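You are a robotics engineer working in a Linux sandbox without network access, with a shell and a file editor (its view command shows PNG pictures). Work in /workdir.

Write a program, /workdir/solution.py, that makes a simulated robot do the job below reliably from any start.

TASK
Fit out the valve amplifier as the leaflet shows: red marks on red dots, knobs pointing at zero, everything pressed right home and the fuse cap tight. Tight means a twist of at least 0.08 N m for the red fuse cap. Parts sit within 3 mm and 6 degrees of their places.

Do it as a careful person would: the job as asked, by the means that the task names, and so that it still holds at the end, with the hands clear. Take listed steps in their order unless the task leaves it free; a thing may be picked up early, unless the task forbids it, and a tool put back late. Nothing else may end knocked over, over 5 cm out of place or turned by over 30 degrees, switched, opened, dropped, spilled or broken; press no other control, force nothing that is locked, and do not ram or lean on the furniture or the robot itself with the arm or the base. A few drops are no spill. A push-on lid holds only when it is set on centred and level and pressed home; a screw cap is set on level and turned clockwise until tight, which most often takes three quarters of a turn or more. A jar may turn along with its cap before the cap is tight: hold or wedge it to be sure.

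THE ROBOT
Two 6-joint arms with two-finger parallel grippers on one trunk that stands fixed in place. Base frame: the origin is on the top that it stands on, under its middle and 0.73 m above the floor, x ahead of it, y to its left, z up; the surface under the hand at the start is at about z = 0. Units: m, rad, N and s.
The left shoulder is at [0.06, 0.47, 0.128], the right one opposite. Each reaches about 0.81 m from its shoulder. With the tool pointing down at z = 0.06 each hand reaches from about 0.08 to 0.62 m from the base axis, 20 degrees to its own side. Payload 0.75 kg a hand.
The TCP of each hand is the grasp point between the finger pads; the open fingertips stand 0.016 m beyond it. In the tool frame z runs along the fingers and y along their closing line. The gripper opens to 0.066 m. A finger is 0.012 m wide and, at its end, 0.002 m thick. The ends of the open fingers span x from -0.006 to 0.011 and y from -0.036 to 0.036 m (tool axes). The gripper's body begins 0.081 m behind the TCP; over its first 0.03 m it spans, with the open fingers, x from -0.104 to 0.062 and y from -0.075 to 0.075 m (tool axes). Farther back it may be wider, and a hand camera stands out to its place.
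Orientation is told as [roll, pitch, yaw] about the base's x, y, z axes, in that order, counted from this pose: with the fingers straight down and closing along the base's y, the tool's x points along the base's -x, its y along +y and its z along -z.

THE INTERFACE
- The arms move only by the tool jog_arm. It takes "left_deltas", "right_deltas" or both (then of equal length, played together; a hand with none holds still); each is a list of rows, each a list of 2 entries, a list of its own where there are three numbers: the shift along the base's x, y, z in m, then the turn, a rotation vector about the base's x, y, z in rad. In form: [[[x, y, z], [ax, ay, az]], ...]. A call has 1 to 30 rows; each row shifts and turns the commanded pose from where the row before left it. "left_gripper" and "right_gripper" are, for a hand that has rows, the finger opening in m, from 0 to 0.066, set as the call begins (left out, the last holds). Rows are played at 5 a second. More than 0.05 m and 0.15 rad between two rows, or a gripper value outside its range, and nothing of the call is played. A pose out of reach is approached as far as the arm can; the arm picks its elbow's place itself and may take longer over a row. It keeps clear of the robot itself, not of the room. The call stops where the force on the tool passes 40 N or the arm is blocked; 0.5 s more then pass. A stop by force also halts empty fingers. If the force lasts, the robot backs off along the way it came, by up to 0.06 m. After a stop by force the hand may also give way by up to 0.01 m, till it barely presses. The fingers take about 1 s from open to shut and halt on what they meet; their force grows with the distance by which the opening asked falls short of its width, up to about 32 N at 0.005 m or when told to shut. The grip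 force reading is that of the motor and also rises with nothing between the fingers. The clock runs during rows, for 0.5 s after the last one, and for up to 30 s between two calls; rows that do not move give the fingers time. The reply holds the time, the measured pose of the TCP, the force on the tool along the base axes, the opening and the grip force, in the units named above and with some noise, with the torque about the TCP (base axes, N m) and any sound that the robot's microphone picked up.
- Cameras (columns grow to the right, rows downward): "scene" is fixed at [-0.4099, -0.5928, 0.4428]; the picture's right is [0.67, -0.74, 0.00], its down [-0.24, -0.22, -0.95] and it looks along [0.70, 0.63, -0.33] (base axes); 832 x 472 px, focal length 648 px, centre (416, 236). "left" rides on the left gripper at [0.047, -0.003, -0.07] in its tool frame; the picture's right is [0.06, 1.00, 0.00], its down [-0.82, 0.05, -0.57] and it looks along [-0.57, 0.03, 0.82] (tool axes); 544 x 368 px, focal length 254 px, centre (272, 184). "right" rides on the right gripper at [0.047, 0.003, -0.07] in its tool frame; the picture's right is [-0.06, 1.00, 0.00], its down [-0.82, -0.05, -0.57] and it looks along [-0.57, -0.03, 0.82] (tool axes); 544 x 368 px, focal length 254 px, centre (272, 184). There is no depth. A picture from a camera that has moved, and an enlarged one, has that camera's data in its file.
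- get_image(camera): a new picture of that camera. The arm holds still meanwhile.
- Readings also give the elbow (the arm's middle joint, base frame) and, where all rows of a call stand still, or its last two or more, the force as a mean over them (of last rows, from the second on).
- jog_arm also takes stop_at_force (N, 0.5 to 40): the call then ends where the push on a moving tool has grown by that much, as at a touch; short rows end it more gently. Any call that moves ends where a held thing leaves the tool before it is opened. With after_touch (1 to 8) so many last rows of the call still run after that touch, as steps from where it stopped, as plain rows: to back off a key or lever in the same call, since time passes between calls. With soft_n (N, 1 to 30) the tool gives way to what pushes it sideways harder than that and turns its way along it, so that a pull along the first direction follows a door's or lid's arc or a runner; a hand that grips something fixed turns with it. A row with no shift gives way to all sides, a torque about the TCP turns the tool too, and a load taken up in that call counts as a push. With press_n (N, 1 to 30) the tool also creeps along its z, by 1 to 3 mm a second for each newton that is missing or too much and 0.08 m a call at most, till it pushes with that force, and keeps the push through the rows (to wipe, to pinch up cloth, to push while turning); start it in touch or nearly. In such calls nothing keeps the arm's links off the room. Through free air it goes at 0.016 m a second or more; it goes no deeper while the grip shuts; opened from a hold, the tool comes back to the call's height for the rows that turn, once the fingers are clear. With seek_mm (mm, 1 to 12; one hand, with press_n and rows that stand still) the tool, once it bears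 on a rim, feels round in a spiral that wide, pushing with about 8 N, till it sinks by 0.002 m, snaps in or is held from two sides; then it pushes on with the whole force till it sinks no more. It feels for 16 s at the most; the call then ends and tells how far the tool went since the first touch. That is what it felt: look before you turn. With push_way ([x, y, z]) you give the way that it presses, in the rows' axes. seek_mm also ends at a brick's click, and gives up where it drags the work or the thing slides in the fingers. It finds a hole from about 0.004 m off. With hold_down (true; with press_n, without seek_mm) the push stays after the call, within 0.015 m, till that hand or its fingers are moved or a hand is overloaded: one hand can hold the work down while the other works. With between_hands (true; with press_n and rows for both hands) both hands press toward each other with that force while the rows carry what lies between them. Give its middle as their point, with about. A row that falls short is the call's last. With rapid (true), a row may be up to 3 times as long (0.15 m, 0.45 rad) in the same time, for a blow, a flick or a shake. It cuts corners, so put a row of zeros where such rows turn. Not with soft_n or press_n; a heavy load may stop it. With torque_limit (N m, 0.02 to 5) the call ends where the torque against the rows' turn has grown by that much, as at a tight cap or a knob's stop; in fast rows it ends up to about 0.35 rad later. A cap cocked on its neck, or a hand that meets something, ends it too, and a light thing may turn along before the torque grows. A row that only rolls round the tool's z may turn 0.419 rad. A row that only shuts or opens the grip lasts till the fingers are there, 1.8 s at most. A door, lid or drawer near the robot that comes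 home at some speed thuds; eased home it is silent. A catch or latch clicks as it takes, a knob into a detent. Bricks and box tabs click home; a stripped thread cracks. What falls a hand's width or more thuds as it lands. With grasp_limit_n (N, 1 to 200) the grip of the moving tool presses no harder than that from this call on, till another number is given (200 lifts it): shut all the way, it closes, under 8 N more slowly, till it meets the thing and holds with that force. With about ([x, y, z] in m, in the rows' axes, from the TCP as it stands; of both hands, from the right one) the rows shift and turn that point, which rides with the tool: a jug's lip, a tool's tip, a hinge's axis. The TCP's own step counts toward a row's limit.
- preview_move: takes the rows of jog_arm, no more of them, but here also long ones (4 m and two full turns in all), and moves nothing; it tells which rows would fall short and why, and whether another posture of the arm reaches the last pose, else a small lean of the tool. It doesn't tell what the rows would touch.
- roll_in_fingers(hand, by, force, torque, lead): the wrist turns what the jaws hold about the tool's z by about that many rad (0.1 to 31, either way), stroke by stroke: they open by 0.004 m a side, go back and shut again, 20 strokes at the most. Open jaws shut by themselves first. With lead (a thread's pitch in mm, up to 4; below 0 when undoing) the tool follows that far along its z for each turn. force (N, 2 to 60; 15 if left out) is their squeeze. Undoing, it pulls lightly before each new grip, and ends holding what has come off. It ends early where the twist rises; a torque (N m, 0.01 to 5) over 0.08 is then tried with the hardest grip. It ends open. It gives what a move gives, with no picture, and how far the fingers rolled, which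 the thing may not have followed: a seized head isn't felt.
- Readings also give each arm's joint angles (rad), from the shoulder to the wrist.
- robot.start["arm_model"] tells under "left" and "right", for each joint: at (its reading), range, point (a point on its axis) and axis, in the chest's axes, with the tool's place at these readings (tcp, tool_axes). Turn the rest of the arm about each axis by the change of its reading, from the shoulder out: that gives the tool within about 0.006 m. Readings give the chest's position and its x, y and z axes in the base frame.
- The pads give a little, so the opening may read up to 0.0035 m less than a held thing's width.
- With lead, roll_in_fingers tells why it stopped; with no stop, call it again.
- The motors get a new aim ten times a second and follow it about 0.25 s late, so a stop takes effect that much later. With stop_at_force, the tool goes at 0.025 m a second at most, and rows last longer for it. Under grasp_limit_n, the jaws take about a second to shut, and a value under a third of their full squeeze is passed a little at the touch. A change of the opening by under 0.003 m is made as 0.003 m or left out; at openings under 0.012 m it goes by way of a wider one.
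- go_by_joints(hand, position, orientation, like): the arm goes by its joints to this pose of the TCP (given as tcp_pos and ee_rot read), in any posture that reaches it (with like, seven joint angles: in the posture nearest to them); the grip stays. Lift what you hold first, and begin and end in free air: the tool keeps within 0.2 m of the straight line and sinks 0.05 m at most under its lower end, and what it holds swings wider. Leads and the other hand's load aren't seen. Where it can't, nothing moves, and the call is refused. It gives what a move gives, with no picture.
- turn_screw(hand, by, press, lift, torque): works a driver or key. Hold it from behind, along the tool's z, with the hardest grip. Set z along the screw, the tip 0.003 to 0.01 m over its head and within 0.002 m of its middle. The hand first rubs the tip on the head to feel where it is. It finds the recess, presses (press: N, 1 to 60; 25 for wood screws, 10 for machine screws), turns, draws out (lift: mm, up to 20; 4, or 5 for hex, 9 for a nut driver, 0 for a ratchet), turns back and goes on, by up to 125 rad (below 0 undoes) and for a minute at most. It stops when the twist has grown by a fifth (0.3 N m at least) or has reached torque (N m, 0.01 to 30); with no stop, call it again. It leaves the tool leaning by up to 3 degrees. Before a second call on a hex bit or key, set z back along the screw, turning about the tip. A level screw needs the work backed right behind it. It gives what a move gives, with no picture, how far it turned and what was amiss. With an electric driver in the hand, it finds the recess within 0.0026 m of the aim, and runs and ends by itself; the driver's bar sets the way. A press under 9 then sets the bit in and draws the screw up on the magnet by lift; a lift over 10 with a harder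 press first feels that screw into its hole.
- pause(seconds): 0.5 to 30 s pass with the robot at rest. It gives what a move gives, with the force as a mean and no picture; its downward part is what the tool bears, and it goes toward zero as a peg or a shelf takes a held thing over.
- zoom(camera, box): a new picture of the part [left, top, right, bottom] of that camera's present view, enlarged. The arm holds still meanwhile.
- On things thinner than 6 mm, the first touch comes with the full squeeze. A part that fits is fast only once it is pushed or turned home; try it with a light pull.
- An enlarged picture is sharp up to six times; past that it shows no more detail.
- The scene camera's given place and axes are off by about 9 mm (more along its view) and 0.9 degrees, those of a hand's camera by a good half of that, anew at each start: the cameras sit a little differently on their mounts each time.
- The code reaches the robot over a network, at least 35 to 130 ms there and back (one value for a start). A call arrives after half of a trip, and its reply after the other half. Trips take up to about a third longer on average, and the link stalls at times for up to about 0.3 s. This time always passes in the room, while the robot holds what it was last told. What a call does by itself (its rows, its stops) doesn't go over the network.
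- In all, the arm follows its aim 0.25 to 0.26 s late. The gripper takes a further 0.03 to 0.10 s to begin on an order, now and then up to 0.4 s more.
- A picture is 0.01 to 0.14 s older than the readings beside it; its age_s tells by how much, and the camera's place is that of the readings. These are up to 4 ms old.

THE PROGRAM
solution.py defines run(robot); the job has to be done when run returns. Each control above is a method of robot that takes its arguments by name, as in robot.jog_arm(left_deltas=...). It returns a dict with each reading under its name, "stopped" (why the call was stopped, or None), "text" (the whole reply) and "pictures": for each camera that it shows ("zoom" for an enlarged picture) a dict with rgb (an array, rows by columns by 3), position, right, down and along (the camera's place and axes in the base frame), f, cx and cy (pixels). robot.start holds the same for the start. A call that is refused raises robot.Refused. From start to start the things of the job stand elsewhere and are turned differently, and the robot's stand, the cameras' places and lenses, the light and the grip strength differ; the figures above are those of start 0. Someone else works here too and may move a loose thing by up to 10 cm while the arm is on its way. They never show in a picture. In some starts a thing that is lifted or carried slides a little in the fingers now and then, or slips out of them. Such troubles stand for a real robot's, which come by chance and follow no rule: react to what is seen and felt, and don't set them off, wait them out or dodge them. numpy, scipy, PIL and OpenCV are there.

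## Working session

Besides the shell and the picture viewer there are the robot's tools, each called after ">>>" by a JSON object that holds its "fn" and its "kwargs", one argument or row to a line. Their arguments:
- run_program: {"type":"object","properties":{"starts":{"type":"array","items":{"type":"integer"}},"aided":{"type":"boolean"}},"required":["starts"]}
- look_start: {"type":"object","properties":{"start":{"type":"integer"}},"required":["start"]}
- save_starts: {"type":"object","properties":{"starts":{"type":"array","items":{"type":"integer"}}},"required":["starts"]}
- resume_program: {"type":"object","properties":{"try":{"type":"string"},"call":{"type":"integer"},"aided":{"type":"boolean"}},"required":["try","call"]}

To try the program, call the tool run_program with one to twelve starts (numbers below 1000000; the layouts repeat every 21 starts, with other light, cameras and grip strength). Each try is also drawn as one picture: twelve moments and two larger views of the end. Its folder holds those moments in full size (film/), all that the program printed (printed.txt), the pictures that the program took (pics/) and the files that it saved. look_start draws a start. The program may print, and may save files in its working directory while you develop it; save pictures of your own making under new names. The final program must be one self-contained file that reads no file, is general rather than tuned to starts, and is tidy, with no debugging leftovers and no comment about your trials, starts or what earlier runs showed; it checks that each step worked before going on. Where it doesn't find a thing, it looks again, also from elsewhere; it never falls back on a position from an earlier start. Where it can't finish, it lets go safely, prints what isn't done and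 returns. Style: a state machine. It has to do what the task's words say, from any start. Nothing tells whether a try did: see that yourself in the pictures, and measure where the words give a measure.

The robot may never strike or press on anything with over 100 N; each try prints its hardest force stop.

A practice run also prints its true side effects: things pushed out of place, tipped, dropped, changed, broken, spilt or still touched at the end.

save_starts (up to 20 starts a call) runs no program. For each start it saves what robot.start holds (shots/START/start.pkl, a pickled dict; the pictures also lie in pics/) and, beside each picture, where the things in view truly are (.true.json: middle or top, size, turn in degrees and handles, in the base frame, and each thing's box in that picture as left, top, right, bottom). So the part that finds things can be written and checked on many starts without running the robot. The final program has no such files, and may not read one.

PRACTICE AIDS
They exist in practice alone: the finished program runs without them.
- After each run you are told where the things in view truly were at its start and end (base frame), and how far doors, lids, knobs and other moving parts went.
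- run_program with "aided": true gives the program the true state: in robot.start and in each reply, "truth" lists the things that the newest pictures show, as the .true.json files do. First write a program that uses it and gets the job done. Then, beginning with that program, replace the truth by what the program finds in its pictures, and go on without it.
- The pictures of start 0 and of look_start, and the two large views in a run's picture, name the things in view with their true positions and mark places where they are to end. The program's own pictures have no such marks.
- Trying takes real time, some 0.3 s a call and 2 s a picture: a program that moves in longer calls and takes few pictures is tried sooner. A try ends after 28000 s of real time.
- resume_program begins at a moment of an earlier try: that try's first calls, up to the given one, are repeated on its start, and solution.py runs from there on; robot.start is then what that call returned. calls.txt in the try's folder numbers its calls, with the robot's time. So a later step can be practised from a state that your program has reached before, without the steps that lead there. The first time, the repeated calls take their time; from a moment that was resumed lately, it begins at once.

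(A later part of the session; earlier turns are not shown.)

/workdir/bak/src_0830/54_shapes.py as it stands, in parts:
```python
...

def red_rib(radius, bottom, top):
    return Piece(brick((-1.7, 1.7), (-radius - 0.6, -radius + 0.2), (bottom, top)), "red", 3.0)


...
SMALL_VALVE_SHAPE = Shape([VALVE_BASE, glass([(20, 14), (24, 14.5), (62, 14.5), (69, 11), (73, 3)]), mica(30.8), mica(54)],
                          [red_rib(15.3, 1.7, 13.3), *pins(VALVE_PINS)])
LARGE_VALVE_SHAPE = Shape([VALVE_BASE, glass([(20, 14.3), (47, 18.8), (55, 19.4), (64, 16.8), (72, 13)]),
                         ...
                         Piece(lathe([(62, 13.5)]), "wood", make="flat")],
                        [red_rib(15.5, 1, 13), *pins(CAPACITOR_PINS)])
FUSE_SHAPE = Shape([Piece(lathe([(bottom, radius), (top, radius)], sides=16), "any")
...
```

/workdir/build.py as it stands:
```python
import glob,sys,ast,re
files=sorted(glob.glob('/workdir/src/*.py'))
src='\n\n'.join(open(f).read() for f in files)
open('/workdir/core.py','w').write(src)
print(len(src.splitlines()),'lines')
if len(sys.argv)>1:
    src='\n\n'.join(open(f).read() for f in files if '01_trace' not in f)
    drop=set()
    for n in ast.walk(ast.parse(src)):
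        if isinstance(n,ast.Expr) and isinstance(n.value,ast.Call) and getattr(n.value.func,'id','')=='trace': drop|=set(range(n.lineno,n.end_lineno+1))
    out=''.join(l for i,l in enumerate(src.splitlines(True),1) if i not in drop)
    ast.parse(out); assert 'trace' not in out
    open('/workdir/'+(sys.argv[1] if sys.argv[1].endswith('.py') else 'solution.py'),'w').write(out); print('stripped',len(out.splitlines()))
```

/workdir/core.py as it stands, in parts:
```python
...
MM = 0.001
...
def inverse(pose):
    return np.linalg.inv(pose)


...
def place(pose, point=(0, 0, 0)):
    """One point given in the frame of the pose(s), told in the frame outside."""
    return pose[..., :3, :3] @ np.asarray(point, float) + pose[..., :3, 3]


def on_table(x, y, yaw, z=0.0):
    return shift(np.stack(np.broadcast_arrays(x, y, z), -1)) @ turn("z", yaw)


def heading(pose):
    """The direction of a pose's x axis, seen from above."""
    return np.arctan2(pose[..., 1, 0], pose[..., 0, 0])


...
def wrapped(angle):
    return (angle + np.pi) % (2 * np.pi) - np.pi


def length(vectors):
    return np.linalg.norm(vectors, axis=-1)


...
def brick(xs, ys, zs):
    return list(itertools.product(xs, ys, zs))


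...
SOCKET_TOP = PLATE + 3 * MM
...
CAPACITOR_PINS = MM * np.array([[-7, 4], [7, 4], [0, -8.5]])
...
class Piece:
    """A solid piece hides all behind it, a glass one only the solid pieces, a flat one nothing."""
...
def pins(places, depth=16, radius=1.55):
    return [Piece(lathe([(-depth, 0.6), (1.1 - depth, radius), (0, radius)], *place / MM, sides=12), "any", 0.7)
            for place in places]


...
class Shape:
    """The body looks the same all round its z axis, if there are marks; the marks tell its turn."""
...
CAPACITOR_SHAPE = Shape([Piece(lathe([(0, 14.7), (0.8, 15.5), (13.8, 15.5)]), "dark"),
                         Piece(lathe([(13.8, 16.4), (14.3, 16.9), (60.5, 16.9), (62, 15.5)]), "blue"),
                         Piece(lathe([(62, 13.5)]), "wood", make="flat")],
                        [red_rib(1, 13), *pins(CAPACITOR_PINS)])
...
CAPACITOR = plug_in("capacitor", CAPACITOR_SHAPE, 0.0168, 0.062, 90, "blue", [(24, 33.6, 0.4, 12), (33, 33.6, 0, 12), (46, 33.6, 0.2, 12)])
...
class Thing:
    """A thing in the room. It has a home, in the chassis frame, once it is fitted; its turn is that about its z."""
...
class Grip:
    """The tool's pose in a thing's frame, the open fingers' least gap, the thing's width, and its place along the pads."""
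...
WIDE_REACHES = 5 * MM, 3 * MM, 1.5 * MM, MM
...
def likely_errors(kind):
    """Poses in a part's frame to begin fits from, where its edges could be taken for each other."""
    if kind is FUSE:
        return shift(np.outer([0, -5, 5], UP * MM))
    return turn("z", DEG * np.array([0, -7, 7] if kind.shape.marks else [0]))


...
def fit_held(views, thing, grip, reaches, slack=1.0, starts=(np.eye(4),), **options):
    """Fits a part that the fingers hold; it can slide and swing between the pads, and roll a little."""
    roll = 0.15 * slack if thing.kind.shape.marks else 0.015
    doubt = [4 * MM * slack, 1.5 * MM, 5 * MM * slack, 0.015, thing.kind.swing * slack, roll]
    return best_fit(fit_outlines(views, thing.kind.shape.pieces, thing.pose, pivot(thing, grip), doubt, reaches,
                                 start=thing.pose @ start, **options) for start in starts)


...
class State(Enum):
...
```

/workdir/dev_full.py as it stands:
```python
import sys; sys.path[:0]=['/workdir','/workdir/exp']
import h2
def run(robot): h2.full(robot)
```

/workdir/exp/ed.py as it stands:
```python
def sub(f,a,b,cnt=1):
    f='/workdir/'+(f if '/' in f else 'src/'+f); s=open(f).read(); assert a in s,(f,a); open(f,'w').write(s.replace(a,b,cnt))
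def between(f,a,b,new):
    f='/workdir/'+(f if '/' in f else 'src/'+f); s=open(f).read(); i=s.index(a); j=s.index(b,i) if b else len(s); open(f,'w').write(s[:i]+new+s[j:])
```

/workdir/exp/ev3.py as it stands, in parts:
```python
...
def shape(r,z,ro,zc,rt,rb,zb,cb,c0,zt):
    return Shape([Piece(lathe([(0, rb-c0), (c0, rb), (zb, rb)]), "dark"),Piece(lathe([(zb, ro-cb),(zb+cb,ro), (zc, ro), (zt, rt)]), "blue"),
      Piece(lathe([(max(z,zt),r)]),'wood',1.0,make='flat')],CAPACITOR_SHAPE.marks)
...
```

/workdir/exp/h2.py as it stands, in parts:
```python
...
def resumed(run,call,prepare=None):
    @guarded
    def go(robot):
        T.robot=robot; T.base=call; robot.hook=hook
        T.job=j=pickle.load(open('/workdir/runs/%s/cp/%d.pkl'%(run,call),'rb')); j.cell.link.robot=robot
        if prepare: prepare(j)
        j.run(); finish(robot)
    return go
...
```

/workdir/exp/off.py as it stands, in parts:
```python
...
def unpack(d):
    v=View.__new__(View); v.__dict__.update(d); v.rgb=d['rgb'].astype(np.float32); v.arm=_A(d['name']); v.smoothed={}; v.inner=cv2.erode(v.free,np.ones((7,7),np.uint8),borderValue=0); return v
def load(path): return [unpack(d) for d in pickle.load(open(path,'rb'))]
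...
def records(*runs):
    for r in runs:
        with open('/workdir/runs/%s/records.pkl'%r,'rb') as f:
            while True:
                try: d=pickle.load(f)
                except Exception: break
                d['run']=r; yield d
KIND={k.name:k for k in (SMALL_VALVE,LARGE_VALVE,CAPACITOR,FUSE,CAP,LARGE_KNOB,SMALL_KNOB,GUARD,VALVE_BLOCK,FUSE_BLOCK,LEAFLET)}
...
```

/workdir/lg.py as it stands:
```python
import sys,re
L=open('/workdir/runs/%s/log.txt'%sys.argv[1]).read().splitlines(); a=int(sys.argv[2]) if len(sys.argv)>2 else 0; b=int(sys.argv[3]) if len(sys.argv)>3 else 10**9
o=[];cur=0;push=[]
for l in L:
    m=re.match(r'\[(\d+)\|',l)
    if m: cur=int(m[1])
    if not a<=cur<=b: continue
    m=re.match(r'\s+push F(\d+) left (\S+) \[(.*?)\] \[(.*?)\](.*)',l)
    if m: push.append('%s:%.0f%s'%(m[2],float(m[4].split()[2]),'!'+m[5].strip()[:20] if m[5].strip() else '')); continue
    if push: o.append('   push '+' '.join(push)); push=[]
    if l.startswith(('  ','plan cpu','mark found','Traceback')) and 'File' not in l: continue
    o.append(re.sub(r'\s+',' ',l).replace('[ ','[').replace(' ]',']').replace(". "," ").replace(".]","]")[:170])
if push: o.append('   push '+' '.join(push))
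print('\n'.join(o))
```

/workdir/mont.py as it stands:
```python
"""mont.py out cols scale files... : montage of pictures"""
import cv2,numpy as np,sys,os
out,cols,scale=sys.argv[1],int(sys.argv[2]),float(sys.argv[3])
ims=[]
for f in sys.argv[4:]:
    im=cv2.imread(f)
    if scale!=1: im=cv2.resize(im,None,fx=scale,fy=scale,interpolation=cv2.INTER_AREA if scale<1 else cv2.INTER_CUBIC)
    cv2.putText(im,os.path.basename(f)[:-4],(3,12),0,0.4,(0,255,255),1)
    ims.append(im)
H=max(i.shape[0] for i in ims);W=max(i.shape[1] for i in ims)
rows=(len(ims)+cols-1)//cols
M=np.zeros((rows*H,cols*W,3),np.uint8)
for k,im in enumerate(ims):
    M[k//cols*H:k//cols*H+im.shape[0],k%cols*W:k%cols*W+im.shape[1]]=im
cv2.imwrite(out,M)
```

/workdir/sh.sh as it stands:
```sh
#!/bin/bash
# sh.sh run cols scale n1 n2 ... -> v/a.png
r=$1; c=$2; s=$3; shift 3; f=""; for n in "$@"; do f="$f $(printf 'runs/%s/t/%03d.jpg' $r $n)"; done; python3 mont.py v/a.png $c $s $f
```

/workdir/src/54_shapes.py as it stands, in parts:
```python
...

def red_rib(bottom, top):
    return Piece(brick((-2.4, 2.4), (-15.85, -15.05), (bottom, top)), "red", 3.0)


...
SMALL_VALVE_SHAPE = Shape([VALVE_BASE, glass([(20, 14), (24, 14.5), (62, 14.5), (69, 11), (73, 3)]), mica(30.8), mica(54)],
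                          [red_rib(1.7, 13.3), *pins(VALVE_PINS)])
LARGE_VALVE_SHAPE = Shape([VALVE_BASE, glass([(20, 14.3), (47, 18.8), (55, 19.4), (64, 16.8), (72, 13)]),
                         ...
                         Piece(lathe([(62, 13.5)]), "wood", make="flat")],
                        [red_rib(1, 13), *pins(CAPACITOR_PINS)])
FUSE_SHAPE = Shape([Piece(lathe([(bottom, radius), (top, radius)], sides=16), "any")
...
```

```bash
cd /workdir; python3 lg.py 040_start120 464 680 | grep -v "^   push" | cut -c1-190 | head -70
cat > solution.py <<'E'
import sys; sys.path[:0]=['/workdir','/workdir/exp']
import h2
def prep(j): j.state=h2.State.BRING; j.steps=j.steps[:1]
def run(robot): h2.resumed('040_start120',384,prep)(robot)
E
```

```text
[464|740] glimpse shift=[0.1 0.8 -0.1]
[464|740] measure [95, 96] capacitor 0.61 d [0.1 0.1 0.4 0.2 -0.8 -0.3] marks [0, 9] ERR [-11.6 4.3 5.2 1.2 -1.4 -0.8] TRUE [-12 3 21] yaw 4 tilt 2
[464|740] == ALIGN capacitor cpu 133
[471|752] glimpse shift=[-0.1 -0.2 -0]
[471|752] measure [97, 98] capacitor 0.63 d [-0.2 0.1 0 0.3 0.2 1.1] marks [0, 11] ERR [-0.5 1 4.1 0.4 0.4 4.9] TRUE [-0 1 20] yaw 9 tilt 0
[478|762] glimpse shift=[0.2 0 0.1]
[478|762] measure [99, 100] capacitor 0.63 d [0.1 0.1 -0 0.2 -0.1 -0.2] marks [0, 11] ERR [0 0.9 4.7 0.3 -0 3.9] TRUE [-0 1 21] yaw 8 tilt 0
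[478|762] == PRESS capacitor cpu 134
[487|788] SEEK moved [2.5 -0 -1.7] [0.4 -1.4 -0.9]
[498|798] held [101] capacitor 0.60 d [-3.6 -0.9 1.5 -1.3 5.9 5.7] (slid 0.60 kept 0.42)
[500|798] SETBACK PRESS Setback the chassis is not where it was | press:3123 try_anew:2808 measure:2718 look:2697
[500|798] == RECOVER capacitor cpu 134
[502|803] == FIND_CHASSIS capacitor cpu 134
[508|813] chassis left 27 [372.4 -71.8 -0.1 -0.1 -0.1 1] ([0.368, -0.073, 0.048], 0.0)
[508|813] == CHOOSE capacitor cpu 134
[508|813] == CARRY capacitor cpu 135
[508|813] place costs=[inf inf inf]
[508|813] == SET_DOWN capacitor cpu 145
[513|853] held [102] capacitor 0.55 d [0.1 0.2 0 0.3 -0 -0] (slid 0.55 kept 0.55)
[514|856] above rest [-0.8 -0.2 9 -0.1 0.2 -0.2]
[523|867] == CHOOSE capacitor cpu 172
[523|867] == LOCATE capacitor cpu 172
[526|869] locate [103] capacitor 0.16 d [2.5 -2.3 2.2 75.8 41.3 51] 
[526|869] SETBACK LOCATE Missing the capacitor has to be looked for | locate:3060 locate:2336
[526|869] == RECOVER capacitor cpu 172
[526|869] == FIND_CHASSIS capacitor cpu 172
[530|873] chassis right 29 [373.5 -69.3 -0.6 -0 0.1 0.8] ([0.368, -0.073, 0.048], 0.0)
[530|873] == CHOOSE capacitor cpu 173
[530|873] == SEARCH capacitor cpu 173
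[533|876] search [104] capacitor 0.73 d [0 -0.3 0 -0.1 -0 0] 
[533|876] == CHOOSE capacitor cpu 178
[533|876] == LOCATE capacitor cpu 178
[538|889] locate [105] valve block 0.73 d [-0.2 1.2 -0.3 -0 1 -0] 
[543|898] locate [106] capacitor 0.64 d [-1 12.4 -2.5 4.6 0 0.1] 
[543|898] mark [107] capacitor 0.69 d [0 0.2 -0 0.1 0.1 -61.4] mark 0.00 0
[546|903] mark [108] capacitor 0.57 d [-1.5 0.7 0.3 -0.3 -0.8 0.8] mark 0.00 0
[549|908] mark [109] capacitor 0.56 d [-0.8 0.6 -0.2 0.8 0.4 57.5] mark 0.00 0
[552|909] mark [110] capacitor 0.57 d [-0.3 0.5 -0.1 0.7 0.6 59.1] mark 0.00 0
[552|909] == TAKE capacitor cpu 180
[552|909] grip right cost 17.13 h33 w34 tilt 75 eye [-6 65 100]
[556|946] last look [111] capacitor 0.68 d [-1.2 0.1 0.1 0.5 -0.1 0] 
[560|953] closed 32.2 gap 58 F 32.8 miss [-1.2 -2 3.2 0.4 -0.2 -0.1]
[562|956] held [112] capacitor 0.73 d [1.6 -0 -0.9 0.5 -0.2 0.2] (slid 0.73 kept 0.73)
[562|956] == CARRY capacitor cpu 216
[562|956] == SET_DOWN capacitor cpu 216
[566|965] held [113] capacitor 0.58 d [0 -0.1 0 -0 -0 0.1] (slid 0.57 kept 0.58)
[568|970] above rest [0.4 9.2 0.5 0.1 -0.1 0.2]
[575|979] == CHOOSE capacitor cpu 217
[575|979] == LOCATE capacitor cpu 217
[580|987] locate [114] valve block 0.74 d [0.5 -0.1 0.3 0.4 0 -0.1] 
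[585|994] locate [115] capacitor 0.64 d [0.3 -0.5 1.4 -0.1 -0.1 0] 
[585|994] mark [116] capacitor 0.62 d [-0 -0.1 -0 -0.1 0.1 59] mark 0.00 0
[588|998] mark [117] capacitor 0.55 d [0.6 1.3 -1.1 -0.2 0 -57.5] mark 0.40 14
[588|998] == TAKE capacitor cpu 218
[588|998] grip right cost 10.61 h33 w34 tilt 45 eye [-76 50 56]
[591|1031] last look [118] capacitor 0.57 d [-0.1 0 1 0.6 0.6 0] 
[595|1038] closed 32.4 gap 58 F 33.3 miss [-0.1 -0.7 1.5 0.1 0.1 -0]
[597|1041] held [119] capacitor 0.72 d [0.5 -0.2 -0.7 0.3 -0 -0.5] (slid 0.73 kept 0.72)
[597|1041] == CARRY capacitor cpu 257
[597|1041] place costs=[9.7 inf inf]
[597|1041] == SET_DOWN capacitor cpu 257
[600|1047] held [120] capacitor 0.72 d [0.1 -0.2 -0 -0.1 0.2 -0.2] (slid 0.73 kept 0.72)
[605|1058] above rest [-6.9 5 0.1 0.2 0.2 0.1]
[616|1072] == CHOOSE capacitor cpu 258
[616|1072] == LOCATE capacitor cpu 258
[621|1080] locate [121] valve block 0.77 d [-0.9 -1.8 -0.6 -0.5 -0.9 0.1] 
[624|1082] locate [122] capacitor 0.61 d [-3.3 -5.7 1.4 0.4 0.2 59.9] 
[624|1082] mark [123] capacitor 0.60 d [-0.2 0.2 -0 0.2 0.1 19.4] mark 0.00 0
[627|1088] mark [124] capacitor 0.58 d [1.1 1.4 1.1 -0.1 -0.7 12.3] mark 0.00 0
[630|1092] mark [125] capacitor 0.66 d [0.8 1.4 0.9 1 0.3 132.5] mark 0.00 0
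```

>>> {"fn": "resume_program", "kwargs": {
  "try": "040_start120",
  "call": 384,
  "aided": true
}}

```text
start 120: the program ran to its end; ended at 771 s after 102 calls; force stops 0; side effects: none; picture: runs/042_start120/film.png
truly, at the start (base frame, m): amplifier chassis middle [0.368, -0.073, 0.048], turned 0.0 degrees; ceramic fuse middle [0.375, -0.223, 0.021], turned -92.0 degrees; small valve middle [0.171, 0.263, 0.015], turned -83.0 degrees; small valve middle [0.244, 0.254, 0.015], turned -166.0 degrees; large valve middle [0.474, 0.257, 0.018], turned -3.0 degrees; blue can capacitor middle [0.439, 0.378, 0.017], turned -91.0 degrees; red fuse cap middle [0.174, -0.169, 0.011], turned 66.0 degrees; large cream knob middle [0.29, 0.155, 0.01], turned -84.0 degrees; small cream knob middle [0.143, 0.081, 0.01], turned 147.0 degrees; valve guard middle [0.232, -0.325, 0.032], turned -18.0 degrees; beech valve block middle [0.355, 0.27, 0.011], turned -90.0 degrees; beech fuse block middle [0.375, -0.223, 0.008], turned -92.0 degrees; leaflet middle [0.634, 0.02, 0.133], turned -90.0 degrees; green dotted key middle [0.415, -0.398, 0.009], turned -89.0 degrees
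truly, at the end (base frame, m): amplifier chassis middle [0.368, -0.073, 0.048], turned 0.0 degrees; ceramic fuse middle [0.375, -0.223, 0.021], turned -92.0 degrees; small valve middle [0.312, -0.048, 0.08], turned 0.0 degrees; small valve middle [0.264, -0.048, 0.08], turned 0.0 degrees; large valve middle [0.364, -0.047, 0.089], turned 0.0 degrees; blue can capacitor middle [0.424, -0.035, 0.074], turned 0.0 degrees; red fuse cap middle [0.174, -0.169, 0.011], turned 66.0 degrees; large cream knob middle [0.29, 0.155, 0.01], turned -84.0 degrees; small cream knob middle [0.143, 0.081, 0.01], turned 147.0 degrees; valve guard middle [0.232, -0.325, 0.032], turned -18.0 degrees; black key middle [0.27, -0.445, 0.015], turned -89.0 degrees; black key middle [0.27, -0.5, 0.015], turned -92.0 degrees; black key middle [0.27, -0.555, 0.015], turned -86.0 degrees; purple dotted key middle [0.415, -0.452, 0.009], turned -90.0 degrees; green dotted key middle [0.415, -0.398, 0.009], turned -89.0 degrees; orange dotted key middle [0.415, -0.506, 0.009], turned -91.0 degrees
```

```bash
cd /workdir; python3 lg.py 042_start120 0 9999 | cut -c1-190 | head -50; ./sh.sh 042_start120 4 0.75 2 3 4 5 6 7 8 9
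```

```text
[384|620] == BRING capacitor cpu 1
[389|629] held [1] capacitor 0.54 d [-0.3 -0 0.2 -0.1 -0.2 -0] (slid 0.55 kept 0.54)
[393|632] glimpse shift=[1.1 2.5 0.3]
[396|635] glimpse shift=[-1.6 0.7 -0.7]
[396|635] measure [2, 3] capacitor 0.58 d [-0.1 0.1 0.9 0.3 -1 5.8] marks [0, 12] ERR [0.5 3 31 0.4 -0.7 6.1] TRUE [-0 3 47] yaw 5 tilt 1
[397|637] == ALIGN capacitor cpu 2
[404|648] glimpse shift=[0.7 0.1 0.3]
[404|648] measure [4, 5] capacitor 0.66 d [0.1 0.1 -0.4 -0.1 0.5 -5.5] marks [0, 12] ERR [1.3 -0.1 7.5 -0.1 -0.1 -5.1] TRUE [1 -0 24] yaw 0 tilt 1
[408|652] glimpse shift=[-0.4 -0.3 -0.1]
[408|652] measure [6, 7] capacitor 0.64 d [-0 0.1 0.3 0 -0.4 0.7] marks [0, 11] ERR [-0.1 -0.1 4.3 -0 -0.4 1.2] TRUE [-0 -0 20] yaw 5 tilt 0
[408|652] == PRESS capacitor cpu 2
   push 20.4:1 19.4:-0 19.0:1 17.6:6 17.6:3 17.7:9 17.7:8 17.7:13
[418|680] SEEK moved [-0.5 0.3 -1.9] [1.2 -1.2 -1.5]
   push 7.4:10 6.9:5 6.8:1 6.2:0 4.7:-0 3.7:0 3.3:1 -0.6:0
[429|690] held [8] capacitor 0.64 d [-2.2 -1.5 1.1 -2 2.8 0.1] (slid 0.68 kept 0.64)
[431|690] glimpse shift=[-0.1 0.4 -0.1]
[431|690] measure [9, 10] capacitor 0.63 d [-0.1 -0 0.2 -0.1 -0.2 0.9] marks [0, 9] ERR [2.1 1.8 0.2 -0.3 1.3 0.7] TRUE [3 2 16] yaw 4 tilt 1
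[431|690] == ALIGN capacitor cpu 3
[438|701] glimpse shift=[0.1 0 0]
[438|701] measure [11, 12] capacitor 0.63 d [0.1 0.1 -0.1 0.1 -0 -1] marks [0, 11] ERR [-0 0.6 3.8 0.2 0.3 -0.8] TRUE [-0 -0 20] yaw 3 tilt 0
[438|701] == PRESS capacitor cpu 3
   push 20.7:1 17.2:1 17.1:8 17.2:7 17.2:10 17.2:13 17.2:15
[447|724] !! stopped in row 3 (right hand): it sank and bears again, or is held from two sides; the commanded pose is now the measured one 
[447|724] SEEK moved [3.2 -1.9 -7.3] [1.1 -0.9 -3.6]
[449|724] glimpse shift=[0.3 -0.7 0.3]
[449|724] measure [13, 14] capacitor 0.61 d [-4.3 0.9 1.6 1.2 5.7 0.7] marks [0, 9] ERR [-0.8 0.4 -7.9 2.8 4.3 -3.9] TRUE [2 -2 8] yaw 0 tilt 5
[449|724] == RELEASE capacitor cpu 3
[451|729] == CHECK capacitor cpu 3
[453|729] glimpse shift=False
[453|729] inspect [15] capacitor 0.69 d [0.8 2.8 7.9 3.3 2.3 -1.2] marks [0, 9] ERR [0.4 0 7.8 3.2 2.5 -1.2] TRUE [1 -1 8] yaw 0 tilt 3
[453|729] == PRESS_HOME capacitor cpu 4
   push 16.5:1 12.1:1 11.7:3 11.1:1 10.6:6 9.9:10 9.6:10 8.9:13 6.5:17
[471|753] !! snap
   push 4.4:15!snap 4.3:17
[477|764] == CHECK capacitor cpu 4
[479|764] glimpse shift=[0.6 0.2 0.1]
[479|764] inspect [16] capacitor 0.62 d [0.9 3.3 0.2 1.6 -0.5 0.7] marks [0, 8] ERR [-0 0.3 0.3 1.5 -0.4 0.7] TRUE [-0 -0 -0] yaw 0 tilt 1
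[479|764] DONE capacitor legs 2 snapped True presses 1 tries 1 TRUE [-0 -0 -0] yaw 0 tilt 1
[479|764] == CHOOSE cpu 4
[479|764] == FINISH cpu 5
[483|771] PRINT All parts are fitted.
[486|771] END cpu 5 rss 139
```

View /workdir/v/a.png

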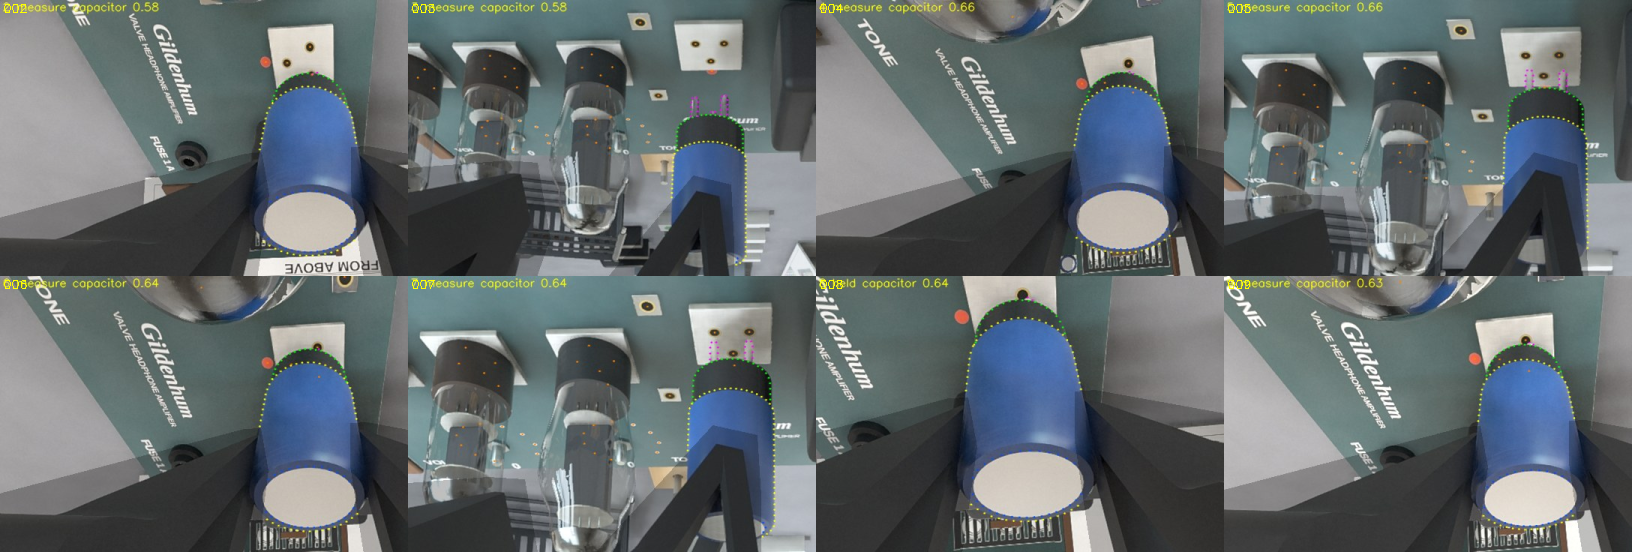

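```bash
cd /workdir/exp; cat > ev.py <<'E'
from off import *
import os, collections
runs=sorted(os.path.basename(p) for p in glob.glob('/workdir/runs/04[012]_*')+glob.glob('/workdir/runs/03[37]_*'))
part=int(sys.argv[1]); runs=runs[part::2]
TR={'small valve':'small valve','large valve':'large valve','capacitor':'blue can capacitor'}
out=[]
for d in records(*runs):
    if d['tag']!='measure' or d['kind'] not in TR: continue
    k=KIND[d['kind']]; views=[unpack(v) for v in d['views']]; g=Grip(**d['grip']); th=Thing(k,d['prior'])
    tr=d['truth']
    if TR[k.name] not in tr or 'amplifier chassis' not in tr: continue
    c=tr['amplifier chassis'][0]; C=on_table(*c['centre'][:2],np.radians(c['yaw']))
    est=place(inverse(d['chassis'])@d['pose'],k.shape.middle)
    t=min(tr[TR[k.name]],key=lambda t:length(place(inverse(C),t['centre'])-est))
    true=place(inverse(C),t['centre']); tyaw=np.degrees(wrapped(np.radians(t['yaw']-c['yaw'])))
    if length(true-est)>0.012: continue
    floor=d['chassis'][2,3]+SOCKET_TOP-MM
    f=fit_held(views,th,g,WIDE_REACHES,floor=floor,starts=likely_errors(k))
    e=inverse(d['chassis'])@f.pose; n=len(k.shape.body)
    out.append(dict(run=d['run'],n=d['n'],call=d['call'],kind=k.name,err=np.degrees(heading(e))-tyaw,h=(e[2,3]-SOCKET_TOP)*1000,support=f.support[n:],amount=f.amount[n:]*1000,score=f.score,prior=np.degrees(heading(inverse(d['chassis'])@d['prior']))-tyaw))
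pickle.dump(out,open('ev%d.pkl'%part,'wb'))
E
(python3 ev.py 0 & python3 ev.py 1; wait) 2>&1 | tail -3; cat > ev2.py <<'E'
import pickle,numpy as np,collections
np.set_printoptions(precision=2,suppress=True,linewidth=200)
o=pickle.load(open('ev0.pkl','rb'))+pickle.load(open('ev1.pkl','rb'))
for k in ('capacitor','small valve','large valve'):
  a=[x for x in o if x['kind']==k]
  print(k)
  for name,sel in (('rib0',lambda x:x['amount'][0]*x['support'][0]<3),('rib<12',lambda x:3<=x['amount'][0]*x['support'][0]<12),('rib<22',lambda x:12<=x['amount'][0]*x['support'][0]<22),('rib',lambda x:x['amount'][0]*x['support'][0]>=22)):
    for hn,hs in (('high',lambda x:x['h']>30),('low',lambda x:x['h']<=30)):
        e=np.array([x['err'] for x in a if sel(x) and hs(x)])
        if len(e): print('  ',name,hn,len(e),'mean %.1f rms %.1f max %.1f'%(e.mean(),np.sqrt((e**2).mean()),abs(e).max()))
for x in sorted(o,key=lambda x:(x['run'],x['call'])):
    if x['kind']=='capacitor' and x['amount'][0]*x['support'][0]<12: print(x['run'],x['n'],'h%.0f err %.1f'%(x['h'],x['err']),x['support'],x['amount'].round())
E
python3 ev2.py | head -90
```

```text
capacitor
   rib0 high 5 mean 0.8 rms 1.9 max 3.1
   rib0 low 21 mean -3.0 rms 3.7 max 6.5
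   rib<12 high 12 mean 1.9 rms 3.4 max 6.7
   rib<12 low 39 mean 0.5 rms 2.4 max 6.9
   rib<22 high 21 mean 0.4 rms 0.8 max 1.6
   rib<22 low 40 mean 0.3 rms 1.2 max 3.4
   rib high 1 mean -0.2 rms 0.2 max 0.2
small valve
   rib<12 high 10 mean -0.4 rms 0.7 max 1.1
   rib<12 low 11 mean -1.2 rms 1.8 max 4.2
   rib<22 high 32 mean -0.6 rms 1.2 max 2.6
   rib<22 low 76 mean -0.5 rms 1.1 max 3.4
   rib high 25 mean -0.3 rms 0.8 max 2.2
   rib low 40 mean 0.1 rms 0.8 max 2.1
large valve
   rib<12 high 2 mean 1.0 rms 1.0 max 1.2
   rib<12 low 5 mean 0.2 rms 1.8 max 3.2
   rib<22 high 22 mean -0.8 rms 1.0 max 2.3
   rib<22 low 35 mean -0.7 rms 1.3 max 4.4
   rib high 9 mean -0.8 rms 1.1 max 2.2
   rib low 15 mean -0.7 rms 0.8 max 1.6
033_start86 [88, 89] h40 err 0.0 [0.8  0.   0.6  0.51] [14.  0.  8. 17.]
033_start86 [90, 91] h21 err -1.1 [0.79 0.   0.07 0.76] [12.  0.  8. 14.]
033_start86 [92, 93] h19 err -1.1 [0.82 0.   0.34 0.73] [12.  0.  6. 14.]
033_start87 [91, 92] h19 err -0.3 [0.86 0.06 0.47 0.67] [14.  2. 14. 21.]
033_start88 [82, 83] h41 err -0.6 [0.7  0.37 0.69 0.74] [15.  9. 20. 23.]
033_start88 [84, 85] h19 err -0.1 [0.78 0.9  0.04 0.69] [14.  2. 17. 20.]
033_start88 [86, 87] h19 err -0.2 [0.75 0.49 0.09 0.72] [14.  2. 17. 20.]
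033_start88 [88, 89] h19 err -0.5 [0.71 0.46 0.06 0.59] [15.  5. 17. 20.]
033_start88 [90, 91] h21 err -0.3 [0.71 0.63 0.11 0.63] [15.  5. 17. 20.]
033_start89 [65, 66] h21 err 0.3 [0.54 0.   0.28 0.67] [21.  0.  6. 15.]
033_start89 [67, 68] h20 err 1.2 [0.53 0.   0.13 0.49] [21.  0.  6. 15.]
033_start91 [136, 137] h39 err -2.9 [0.6  0.7  0.1  0.38] [18.  2.  8.  6.]
033_start91 [138, 139] h19 err -6.5 [0.39 0.26 0.47 0.55] [18.  2.  6.  5.]
033_start91 [140, 141] h22 err -6.9 [0.57 0.   0.53 0.06] [18.  0.  6.  5.]
033_start95 [143, 144] h22 err -1.3 [0.87 0.46 0.43 0.65] [14.  5. 12. 21.]
037_start100 [94, 95] h22 err -0.3 [0.6  0.   0.13 0.71] [17.  0.  8. 14.]
037_start100 [96, 97] h21 err -0.5 [0.64 0.   0.29 0.67] [17.  0.  6. 14.]
037_start101 [106, 107] h44 err 0.6 [0.63 0.75 0.53 0.33] [17. 17.  6. 21.]
037_start102 [81, 82] h19 err 0.5 [0.71 0.35 0.29 0.33] [15.  8.  9. 20.]
037_start102 [83, 84] h20 err 0.1 [0.71 0.45 0.48 0.29] [15.  8. 11. 20.]
037_start103 [101, 102] h40 err -0.2 [0.6  0.   0.63 0.61] [20.  0. 14. 17.]
037_start103 [103, 104] h20 err -1.1 [0.48 0.   0.27 0.51] [20.  0.  9. 14.]
037_start104 [84, 85] h42 err -0.0 [0.27 0.77 0.49 0.65] [ 6. 21. 15.  5.]
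037_start104 [86, 87] h21 err -0.3 [0.14 0.71 0.41 0.38] [ 6. 20. 12.  2.]
037_start104 [88, 89] h19 err -0.8 [0.02 0.74 0.38 0.94] [ 6. 18. 12.  2.]
037_start96 [85, 86] h43 err -0.3 [0.81 0.78 0.   0.58] [14.  6.  0. 17.]
037_start96 [87, 88] h21 err 1.8 [0.73 0.2  0.   0.5 ] [12.  8.  0. 14.]
037_start96 [89, 90] h22 err 2.5 [0.69 0.31 0.   0.48] [14.  9.  0. 14.]
037_start96 [91, 92] h19 err 3.3 [0.79 0.42 0.   0.37] [12.  9.  0. 14.]
037_start96 [98, 99] h43 err 6.7 [0.6  0.52 0.38 0.48] [14. 20.  6. 21.]
037_start96 [100, 101] h18 err 1.8 [0.75 0.42 0.   0.37] [14. 17.  0. 17.]
037_start96 [102, 103] h18 err 5.6 [0.6  0.49 0.   0.29] [14. 18.  0. 18.]
037_start96 [104, 105] h18 err 2.8 [0.73 0.2  0.   0.2 ] [14. 18.  0. 18.]
037_start96 [106, 107] h21 err 1.6 [0.6  0.39 0.89 0.61] [14. 18.  2. 18.]
037_start97 [80, 81] h45 err 4.8 [0.48 0.58 0.58 0.37] [18. 20.  8. 21.]
037_start97 [87, 88] h18 err 0.8 [0.62 0.18 0.48 0.24] [18. 17.  3. 20.]
037_start97 [92, 93] h16 err -0.2 [0.64 0.11 0.44 0.28] [18. 15.  5. 17.]
037_start97 [94, 95] h20 err 0.1 [0.57 0.44 0.37 0.35] [20. 18.  5. 20.]
037_start97 [99, 100] h20 err 1.2 [0.69 0.32 0.43 0.31] [17. 14.  8. 17.]
037_start99 [160, 161] h42 err 3.1 [0.29 0.56 0.68 0.67] [ 6. 24. 26. 15.]
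037_start99 [162, 163] h19 err 0.2 [0.23 0.57 0.69 0.55] [ 6. 20. 23. 11.]
037_start99 [164, 165] h22 err -0.1 [0.15 0.68 0.77 0.71] [ 8. 20. 23. 11.]
040_start107 [98, 99] h44 err 4.4 [0.52 0.42 0.57 0.42] [18. 20.  8. 21.]
040_start109 [99, 100] h17 err -0.1 [0.62 0.65 0.64 0.81] [18.  3.  6. 14.]
040_start109 [103, 104] h23 err -0.0 [0.61 0.91 0.14 0.61] [18.  3.  8. 14.]
040_start109 [105, 106] h19 err -0.3 [0.58 0.82 0.13 0.63] [18.  3.  6. 14.]
040_start109 [131, 132] h19 err 0.1 [0.57 0.83 0.51 0.69] [18.  3.  6. 14.]
040_start112 [82, 83] h48 err 3.2 [0.48 0.52 0.59 0.22] [18. 20.  8. 21.]
040_start113 [110, 111] h42 err 3.9 [0.55 0.7  0.47 0.41] [20. 17.  9. 21.]
040_start113 [112, 113] h19 err 0.1 [0.67 0.18 0.63 0.21] [17. 14.  5. 20.]
040_start117 [73, 74] h24 err 0.5 [0.71 0.66 0.54 0.63] [17. 14.  5. 21.]
040_start118 [83, 84] h44 err 3.7 [0.51 0.51 0.46 0.4 ] [20. 18. 12. 21.]
040_start118 [85, 86] h17 err 2.6 [0.5  0.38 0.7  0.53] [20. 15.  8. 20.]
040_start118 [87, 88] h19 err 3.9 [0.55 0.38 0.67 0.25] [20. 17.  8. 20.]
040_start118 [89, 90] h20 err 3.8 [0.58 0.37 0.59 0.23] [20. 17.  9. 20.]
040_start120 [79, 80] h42 err -2.0 [0.   0.44 0.71 0.67] [ 0. 23. 18.  5.]
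040_start120 [81, 82] h22 err -6.5 [0.   0.41 0.54 0.  ] [ 0. 20. 17.  0.]
040_start120 [83, 84] h20 err -4.9 [0.   0.34 0.61 0.  ] [ 0. 20. 17.  0.]
040_start120 [86, 87] h17 err -4.1 [0.   0.34 0.57 0.  ] [ 0. 20. 17.  0.]
040_start120 [88, 89] h19 err -5.7 [0.   0.38 0.58 0.  ] [ 0. 20. 17.  0.]
040_start120 [90, 91] h20 err -5.0 [0.   0.41 0.58 0.  ] [ 0. 21. 17.  0.]
040_start120 [92, 93] h13 err -4.4 [0.   0.49 0.66 0.  ] [ 2. 12. 12.  0.]
040_start120 [95, 96] h21 err -4.9 [0.   0.64 0.29 0.  ] [ 0. 21. 18.  0.]
040_start120 [97, 98] h20 err -4.3 [0.   0.42 0.61 0.  ] [ 0. 20. 17.  0.]
040_start120 [99, 100] h21 err -4.0 [0.   0.48 0.63 0.  ] [ 0. 21. 17.  0.]
040_start120 [133, 134] h42 err 1.7 [0.25 0.46 0.59 0.51] [ 5. 20. 20.  5.]
040_start120 [135, 136] h20 err -2.3 [0.04 0.37 0.64 0.  ] [ 5. 18. 17.  0.]
040_start120 [137, 138] h20 err -0.7 [0.01 0.48 0.59 0.  ] [ 5. 18. 17.  0.]
```

```bash
cd /workdir/exp; grep -n "CAPACITOR_PINS\|VALVE_PINS\|^VALVE_BASE" ../src/5*.py | head -5 | cut -c1-220; cat > rb.py <<'E'
from off import *
import os
if not os.path.exists('capm.pkl'):
    runs=sorted(os.path.basename(p) for p in glob.glob('/workdir/runs/04[012]_*')+glob.glob('/workdir/runs/03[37]_*'))
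    out=[]
    for d in records(*runs):
        if d['tag']!='measure' or d['kind']!='capacitor': continue
        tr=d['truth']
        if 'blue can capacitor' not in tr or 'amplifier chassis' not in tr: continue
        d['tyaw']=np.degrees(wrapped(np.radians(tr['blue can capacitor'][0]['yaw']-tr['amplifier chassis'][0]['yaw']))); del d['truth']; out.append(d)
    pickle.dump(out,open('capm.pkl','wb')); sys.exit()
D=pickle.load(open('capm.pkl','rb'))[::2]
for d in D: d['views']=[unpack(v) for v in d['views']]
body=CAPACITOR_SHAPE.body
for spec in sys.argv[1:]:
    w,r0,r1,b,t=map(float,spec.split(','))
    k=replace(CAPACITOR,shape=Shape(body,[Piece(brick((-w,w),(-r1,-r0),(b,t)),'red',3.0),*pins(CAPACITOR_PINS)])); R=[]
    for d in D:
        f=fit_held(d['views'],Thing(k,d['pose']),Grip(**d['grip']),WIDE_REACHES[1:],floor=d['chassis'][2,3]+SOCKET_TOP-MM)
        R.append([np.degrees(heading(inverse(d['chassis'])@f.pose))-d['tyaw'],f.support[3],f.amount[3]*1000])
        for v in d['views']: v.smoothed.clear()
    R=np.array(R); s=R[:,2]>9
    print(spec,s.sum(),'support %.3f'%np.average(R[s,1],weights=R[s,2]),'yaw mean %.2f rms %.2f max %.1f'%(R[s,0].mean(),np.sqrt((R[s,0]**2).mean()),abs(R[s,0]).max()),flush=True)
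E
python3 rb.py; (python3 rb.py 2.4,15.05,15.85,1,13 2.4,15.05,16.3,1,13 2.4,15.5,16.3,1,13 2.4,15.5,16.8,1,13 & python3 rb.py 2.4,15.3,16.0,1,13 2.1,15.05,15.85,1,13 2.7,15.05,15.85,1,13 2.4,15.05,15.85,1.7,13; wait)
```

```text
../src/52_chassis.py:9:VALVE_PINS = MM * np.array([[0, 9.75], [-8, 0], [8, 0], [0, -6.5]])
../src/52_chassis.py:10:CAPACITOR_PINS = MM * np.array([[-7, 4], [7, 4], [0, -8.5]])
../src/52_chassis.py:23:SPOTS = ([("hole", (*(socket + pin), SOCKET_TOP)) for socket in VALVE_SOCKETS for pin in VALVE_PINS]
../src/52_chassis.py:24:         + [("hole", (*(CAPACITOR_SOCKET + pin), SOCKET_TOP)) for pin in CAPACITOR_PINS]
../src/54_shapes.py:83:VALVE_BASE = Piece(lathe([(0, 14.8), (0.5, 15.3), (20, 15.3)]), "dark", 1.5)
2.4,15.3,16.0,1,13 60 support 0.666 yaw mean -0.97 rms 1.62 max 3.9
2.4,15.05,15.85,1,13 56 support 0.667 yaw mean 0.52 rms 1.84 max 6.8
2.4,15.05,16.3,1,13 59 support 0.623 yaw mean 0.05 rms 1.58 max 5.3
2.1,15.05,15.85,1,13 56 support 0.665 yaw mean 0.84 rms 2.67 max 8.2
2.4,15.5,16.3,1,13 62 support 0.646 yaw mean -1.04 rms 1.83 max 4.6
2.7,15.05,15.85,1,13 56 support 0.630 yaw mean 0.33 rms 2.11 max 8.5
2.4,15.5,16.8,1,13 62 support 0.567 yaw mean -1.03 rms 2.35 max 6.6
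2.4,15.05,15.85,1.7,13 56 support 0.616 yaw mean 0.58 rms 1.85 max 6.6
```

```bash
cd /workdir/exp; (python3 rb.py 2.4,15.15,16.0,1,13 2.3,15.2,16.05,1,13 2.4,15.2,16.15,1,13 2.25,15.3,16.1,1,13 & python3 rb.py 2.4,15.15,16.0,0.6,13 2.4,15.15,16.0,1,12.6 2.4,15.15,16.0,1,13.4 2.3,15.05,16.1,1,13; wait)
```

```text
2.4,15.15,16.0,0.6,13 60 support 0.647 yaw mean -0.88 rms 1.84 max 7.0
2.4,15.15,16.0,1,13 60 support 0.667 yaw mean -0.84 rms 1.73 max 6.0
2.4,15.15,16.0,1,12.6 60 support 0.661 yaw mean -0.81 rms 1.68 max 5.9
2.3,15.2,16.05,1,13 60 support 0.665 yaw mean -0.90 rms 1.67 max 4.4
2.4,15.15,16.0,1,13.4 60 support 0.658 yaw mean -0.83 rms 1.75 max 6.6
2.4,15.2,16.15,1,13 60 support 0.661 yaw mean -0.93 rms 1.85 max 6.4
2.3,15.05,16.1,1,13 56 support 0.656 yaw mean 0.21 rms 1.63 max 6.5
2.25,15.3,16.1,1,13 60 support 0.654 yaw mean -0.98 rms 1.74 max 4.0
```

```bash
cd /workdir; cat > /tmp/e4.py <<'E'
import sys; sys.path.insert(0,'/workdir/exp')
from ed import *
sub('54_shapes.py','''def red_rib(bottom, top):
    return Piece(brick((-2.4, 2.4), (-15.85, -15.05), (bottom, top)), "red", 3.0)''','''def red_rib(radius, bottom, top):
    return Piece(brick((-2.4, 2.4), (-radius - 0.55, -radius + 0.25), (bottom, top)), "red", 3.0)''')
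sub('54_shapes.py','red_rib(1.7, 13.3)','red_rib(15.3, 1.7, 13.3)',2)
sub('54_shapes.py','red_rib(1, 13)','red_rib(15.5, 1, 13)')
E
python3 /tmp/e4.py && python3 build.py && cp -r src bak/src_1010 && cp dev_full.py solution.py
```

```text
3247 lines
```

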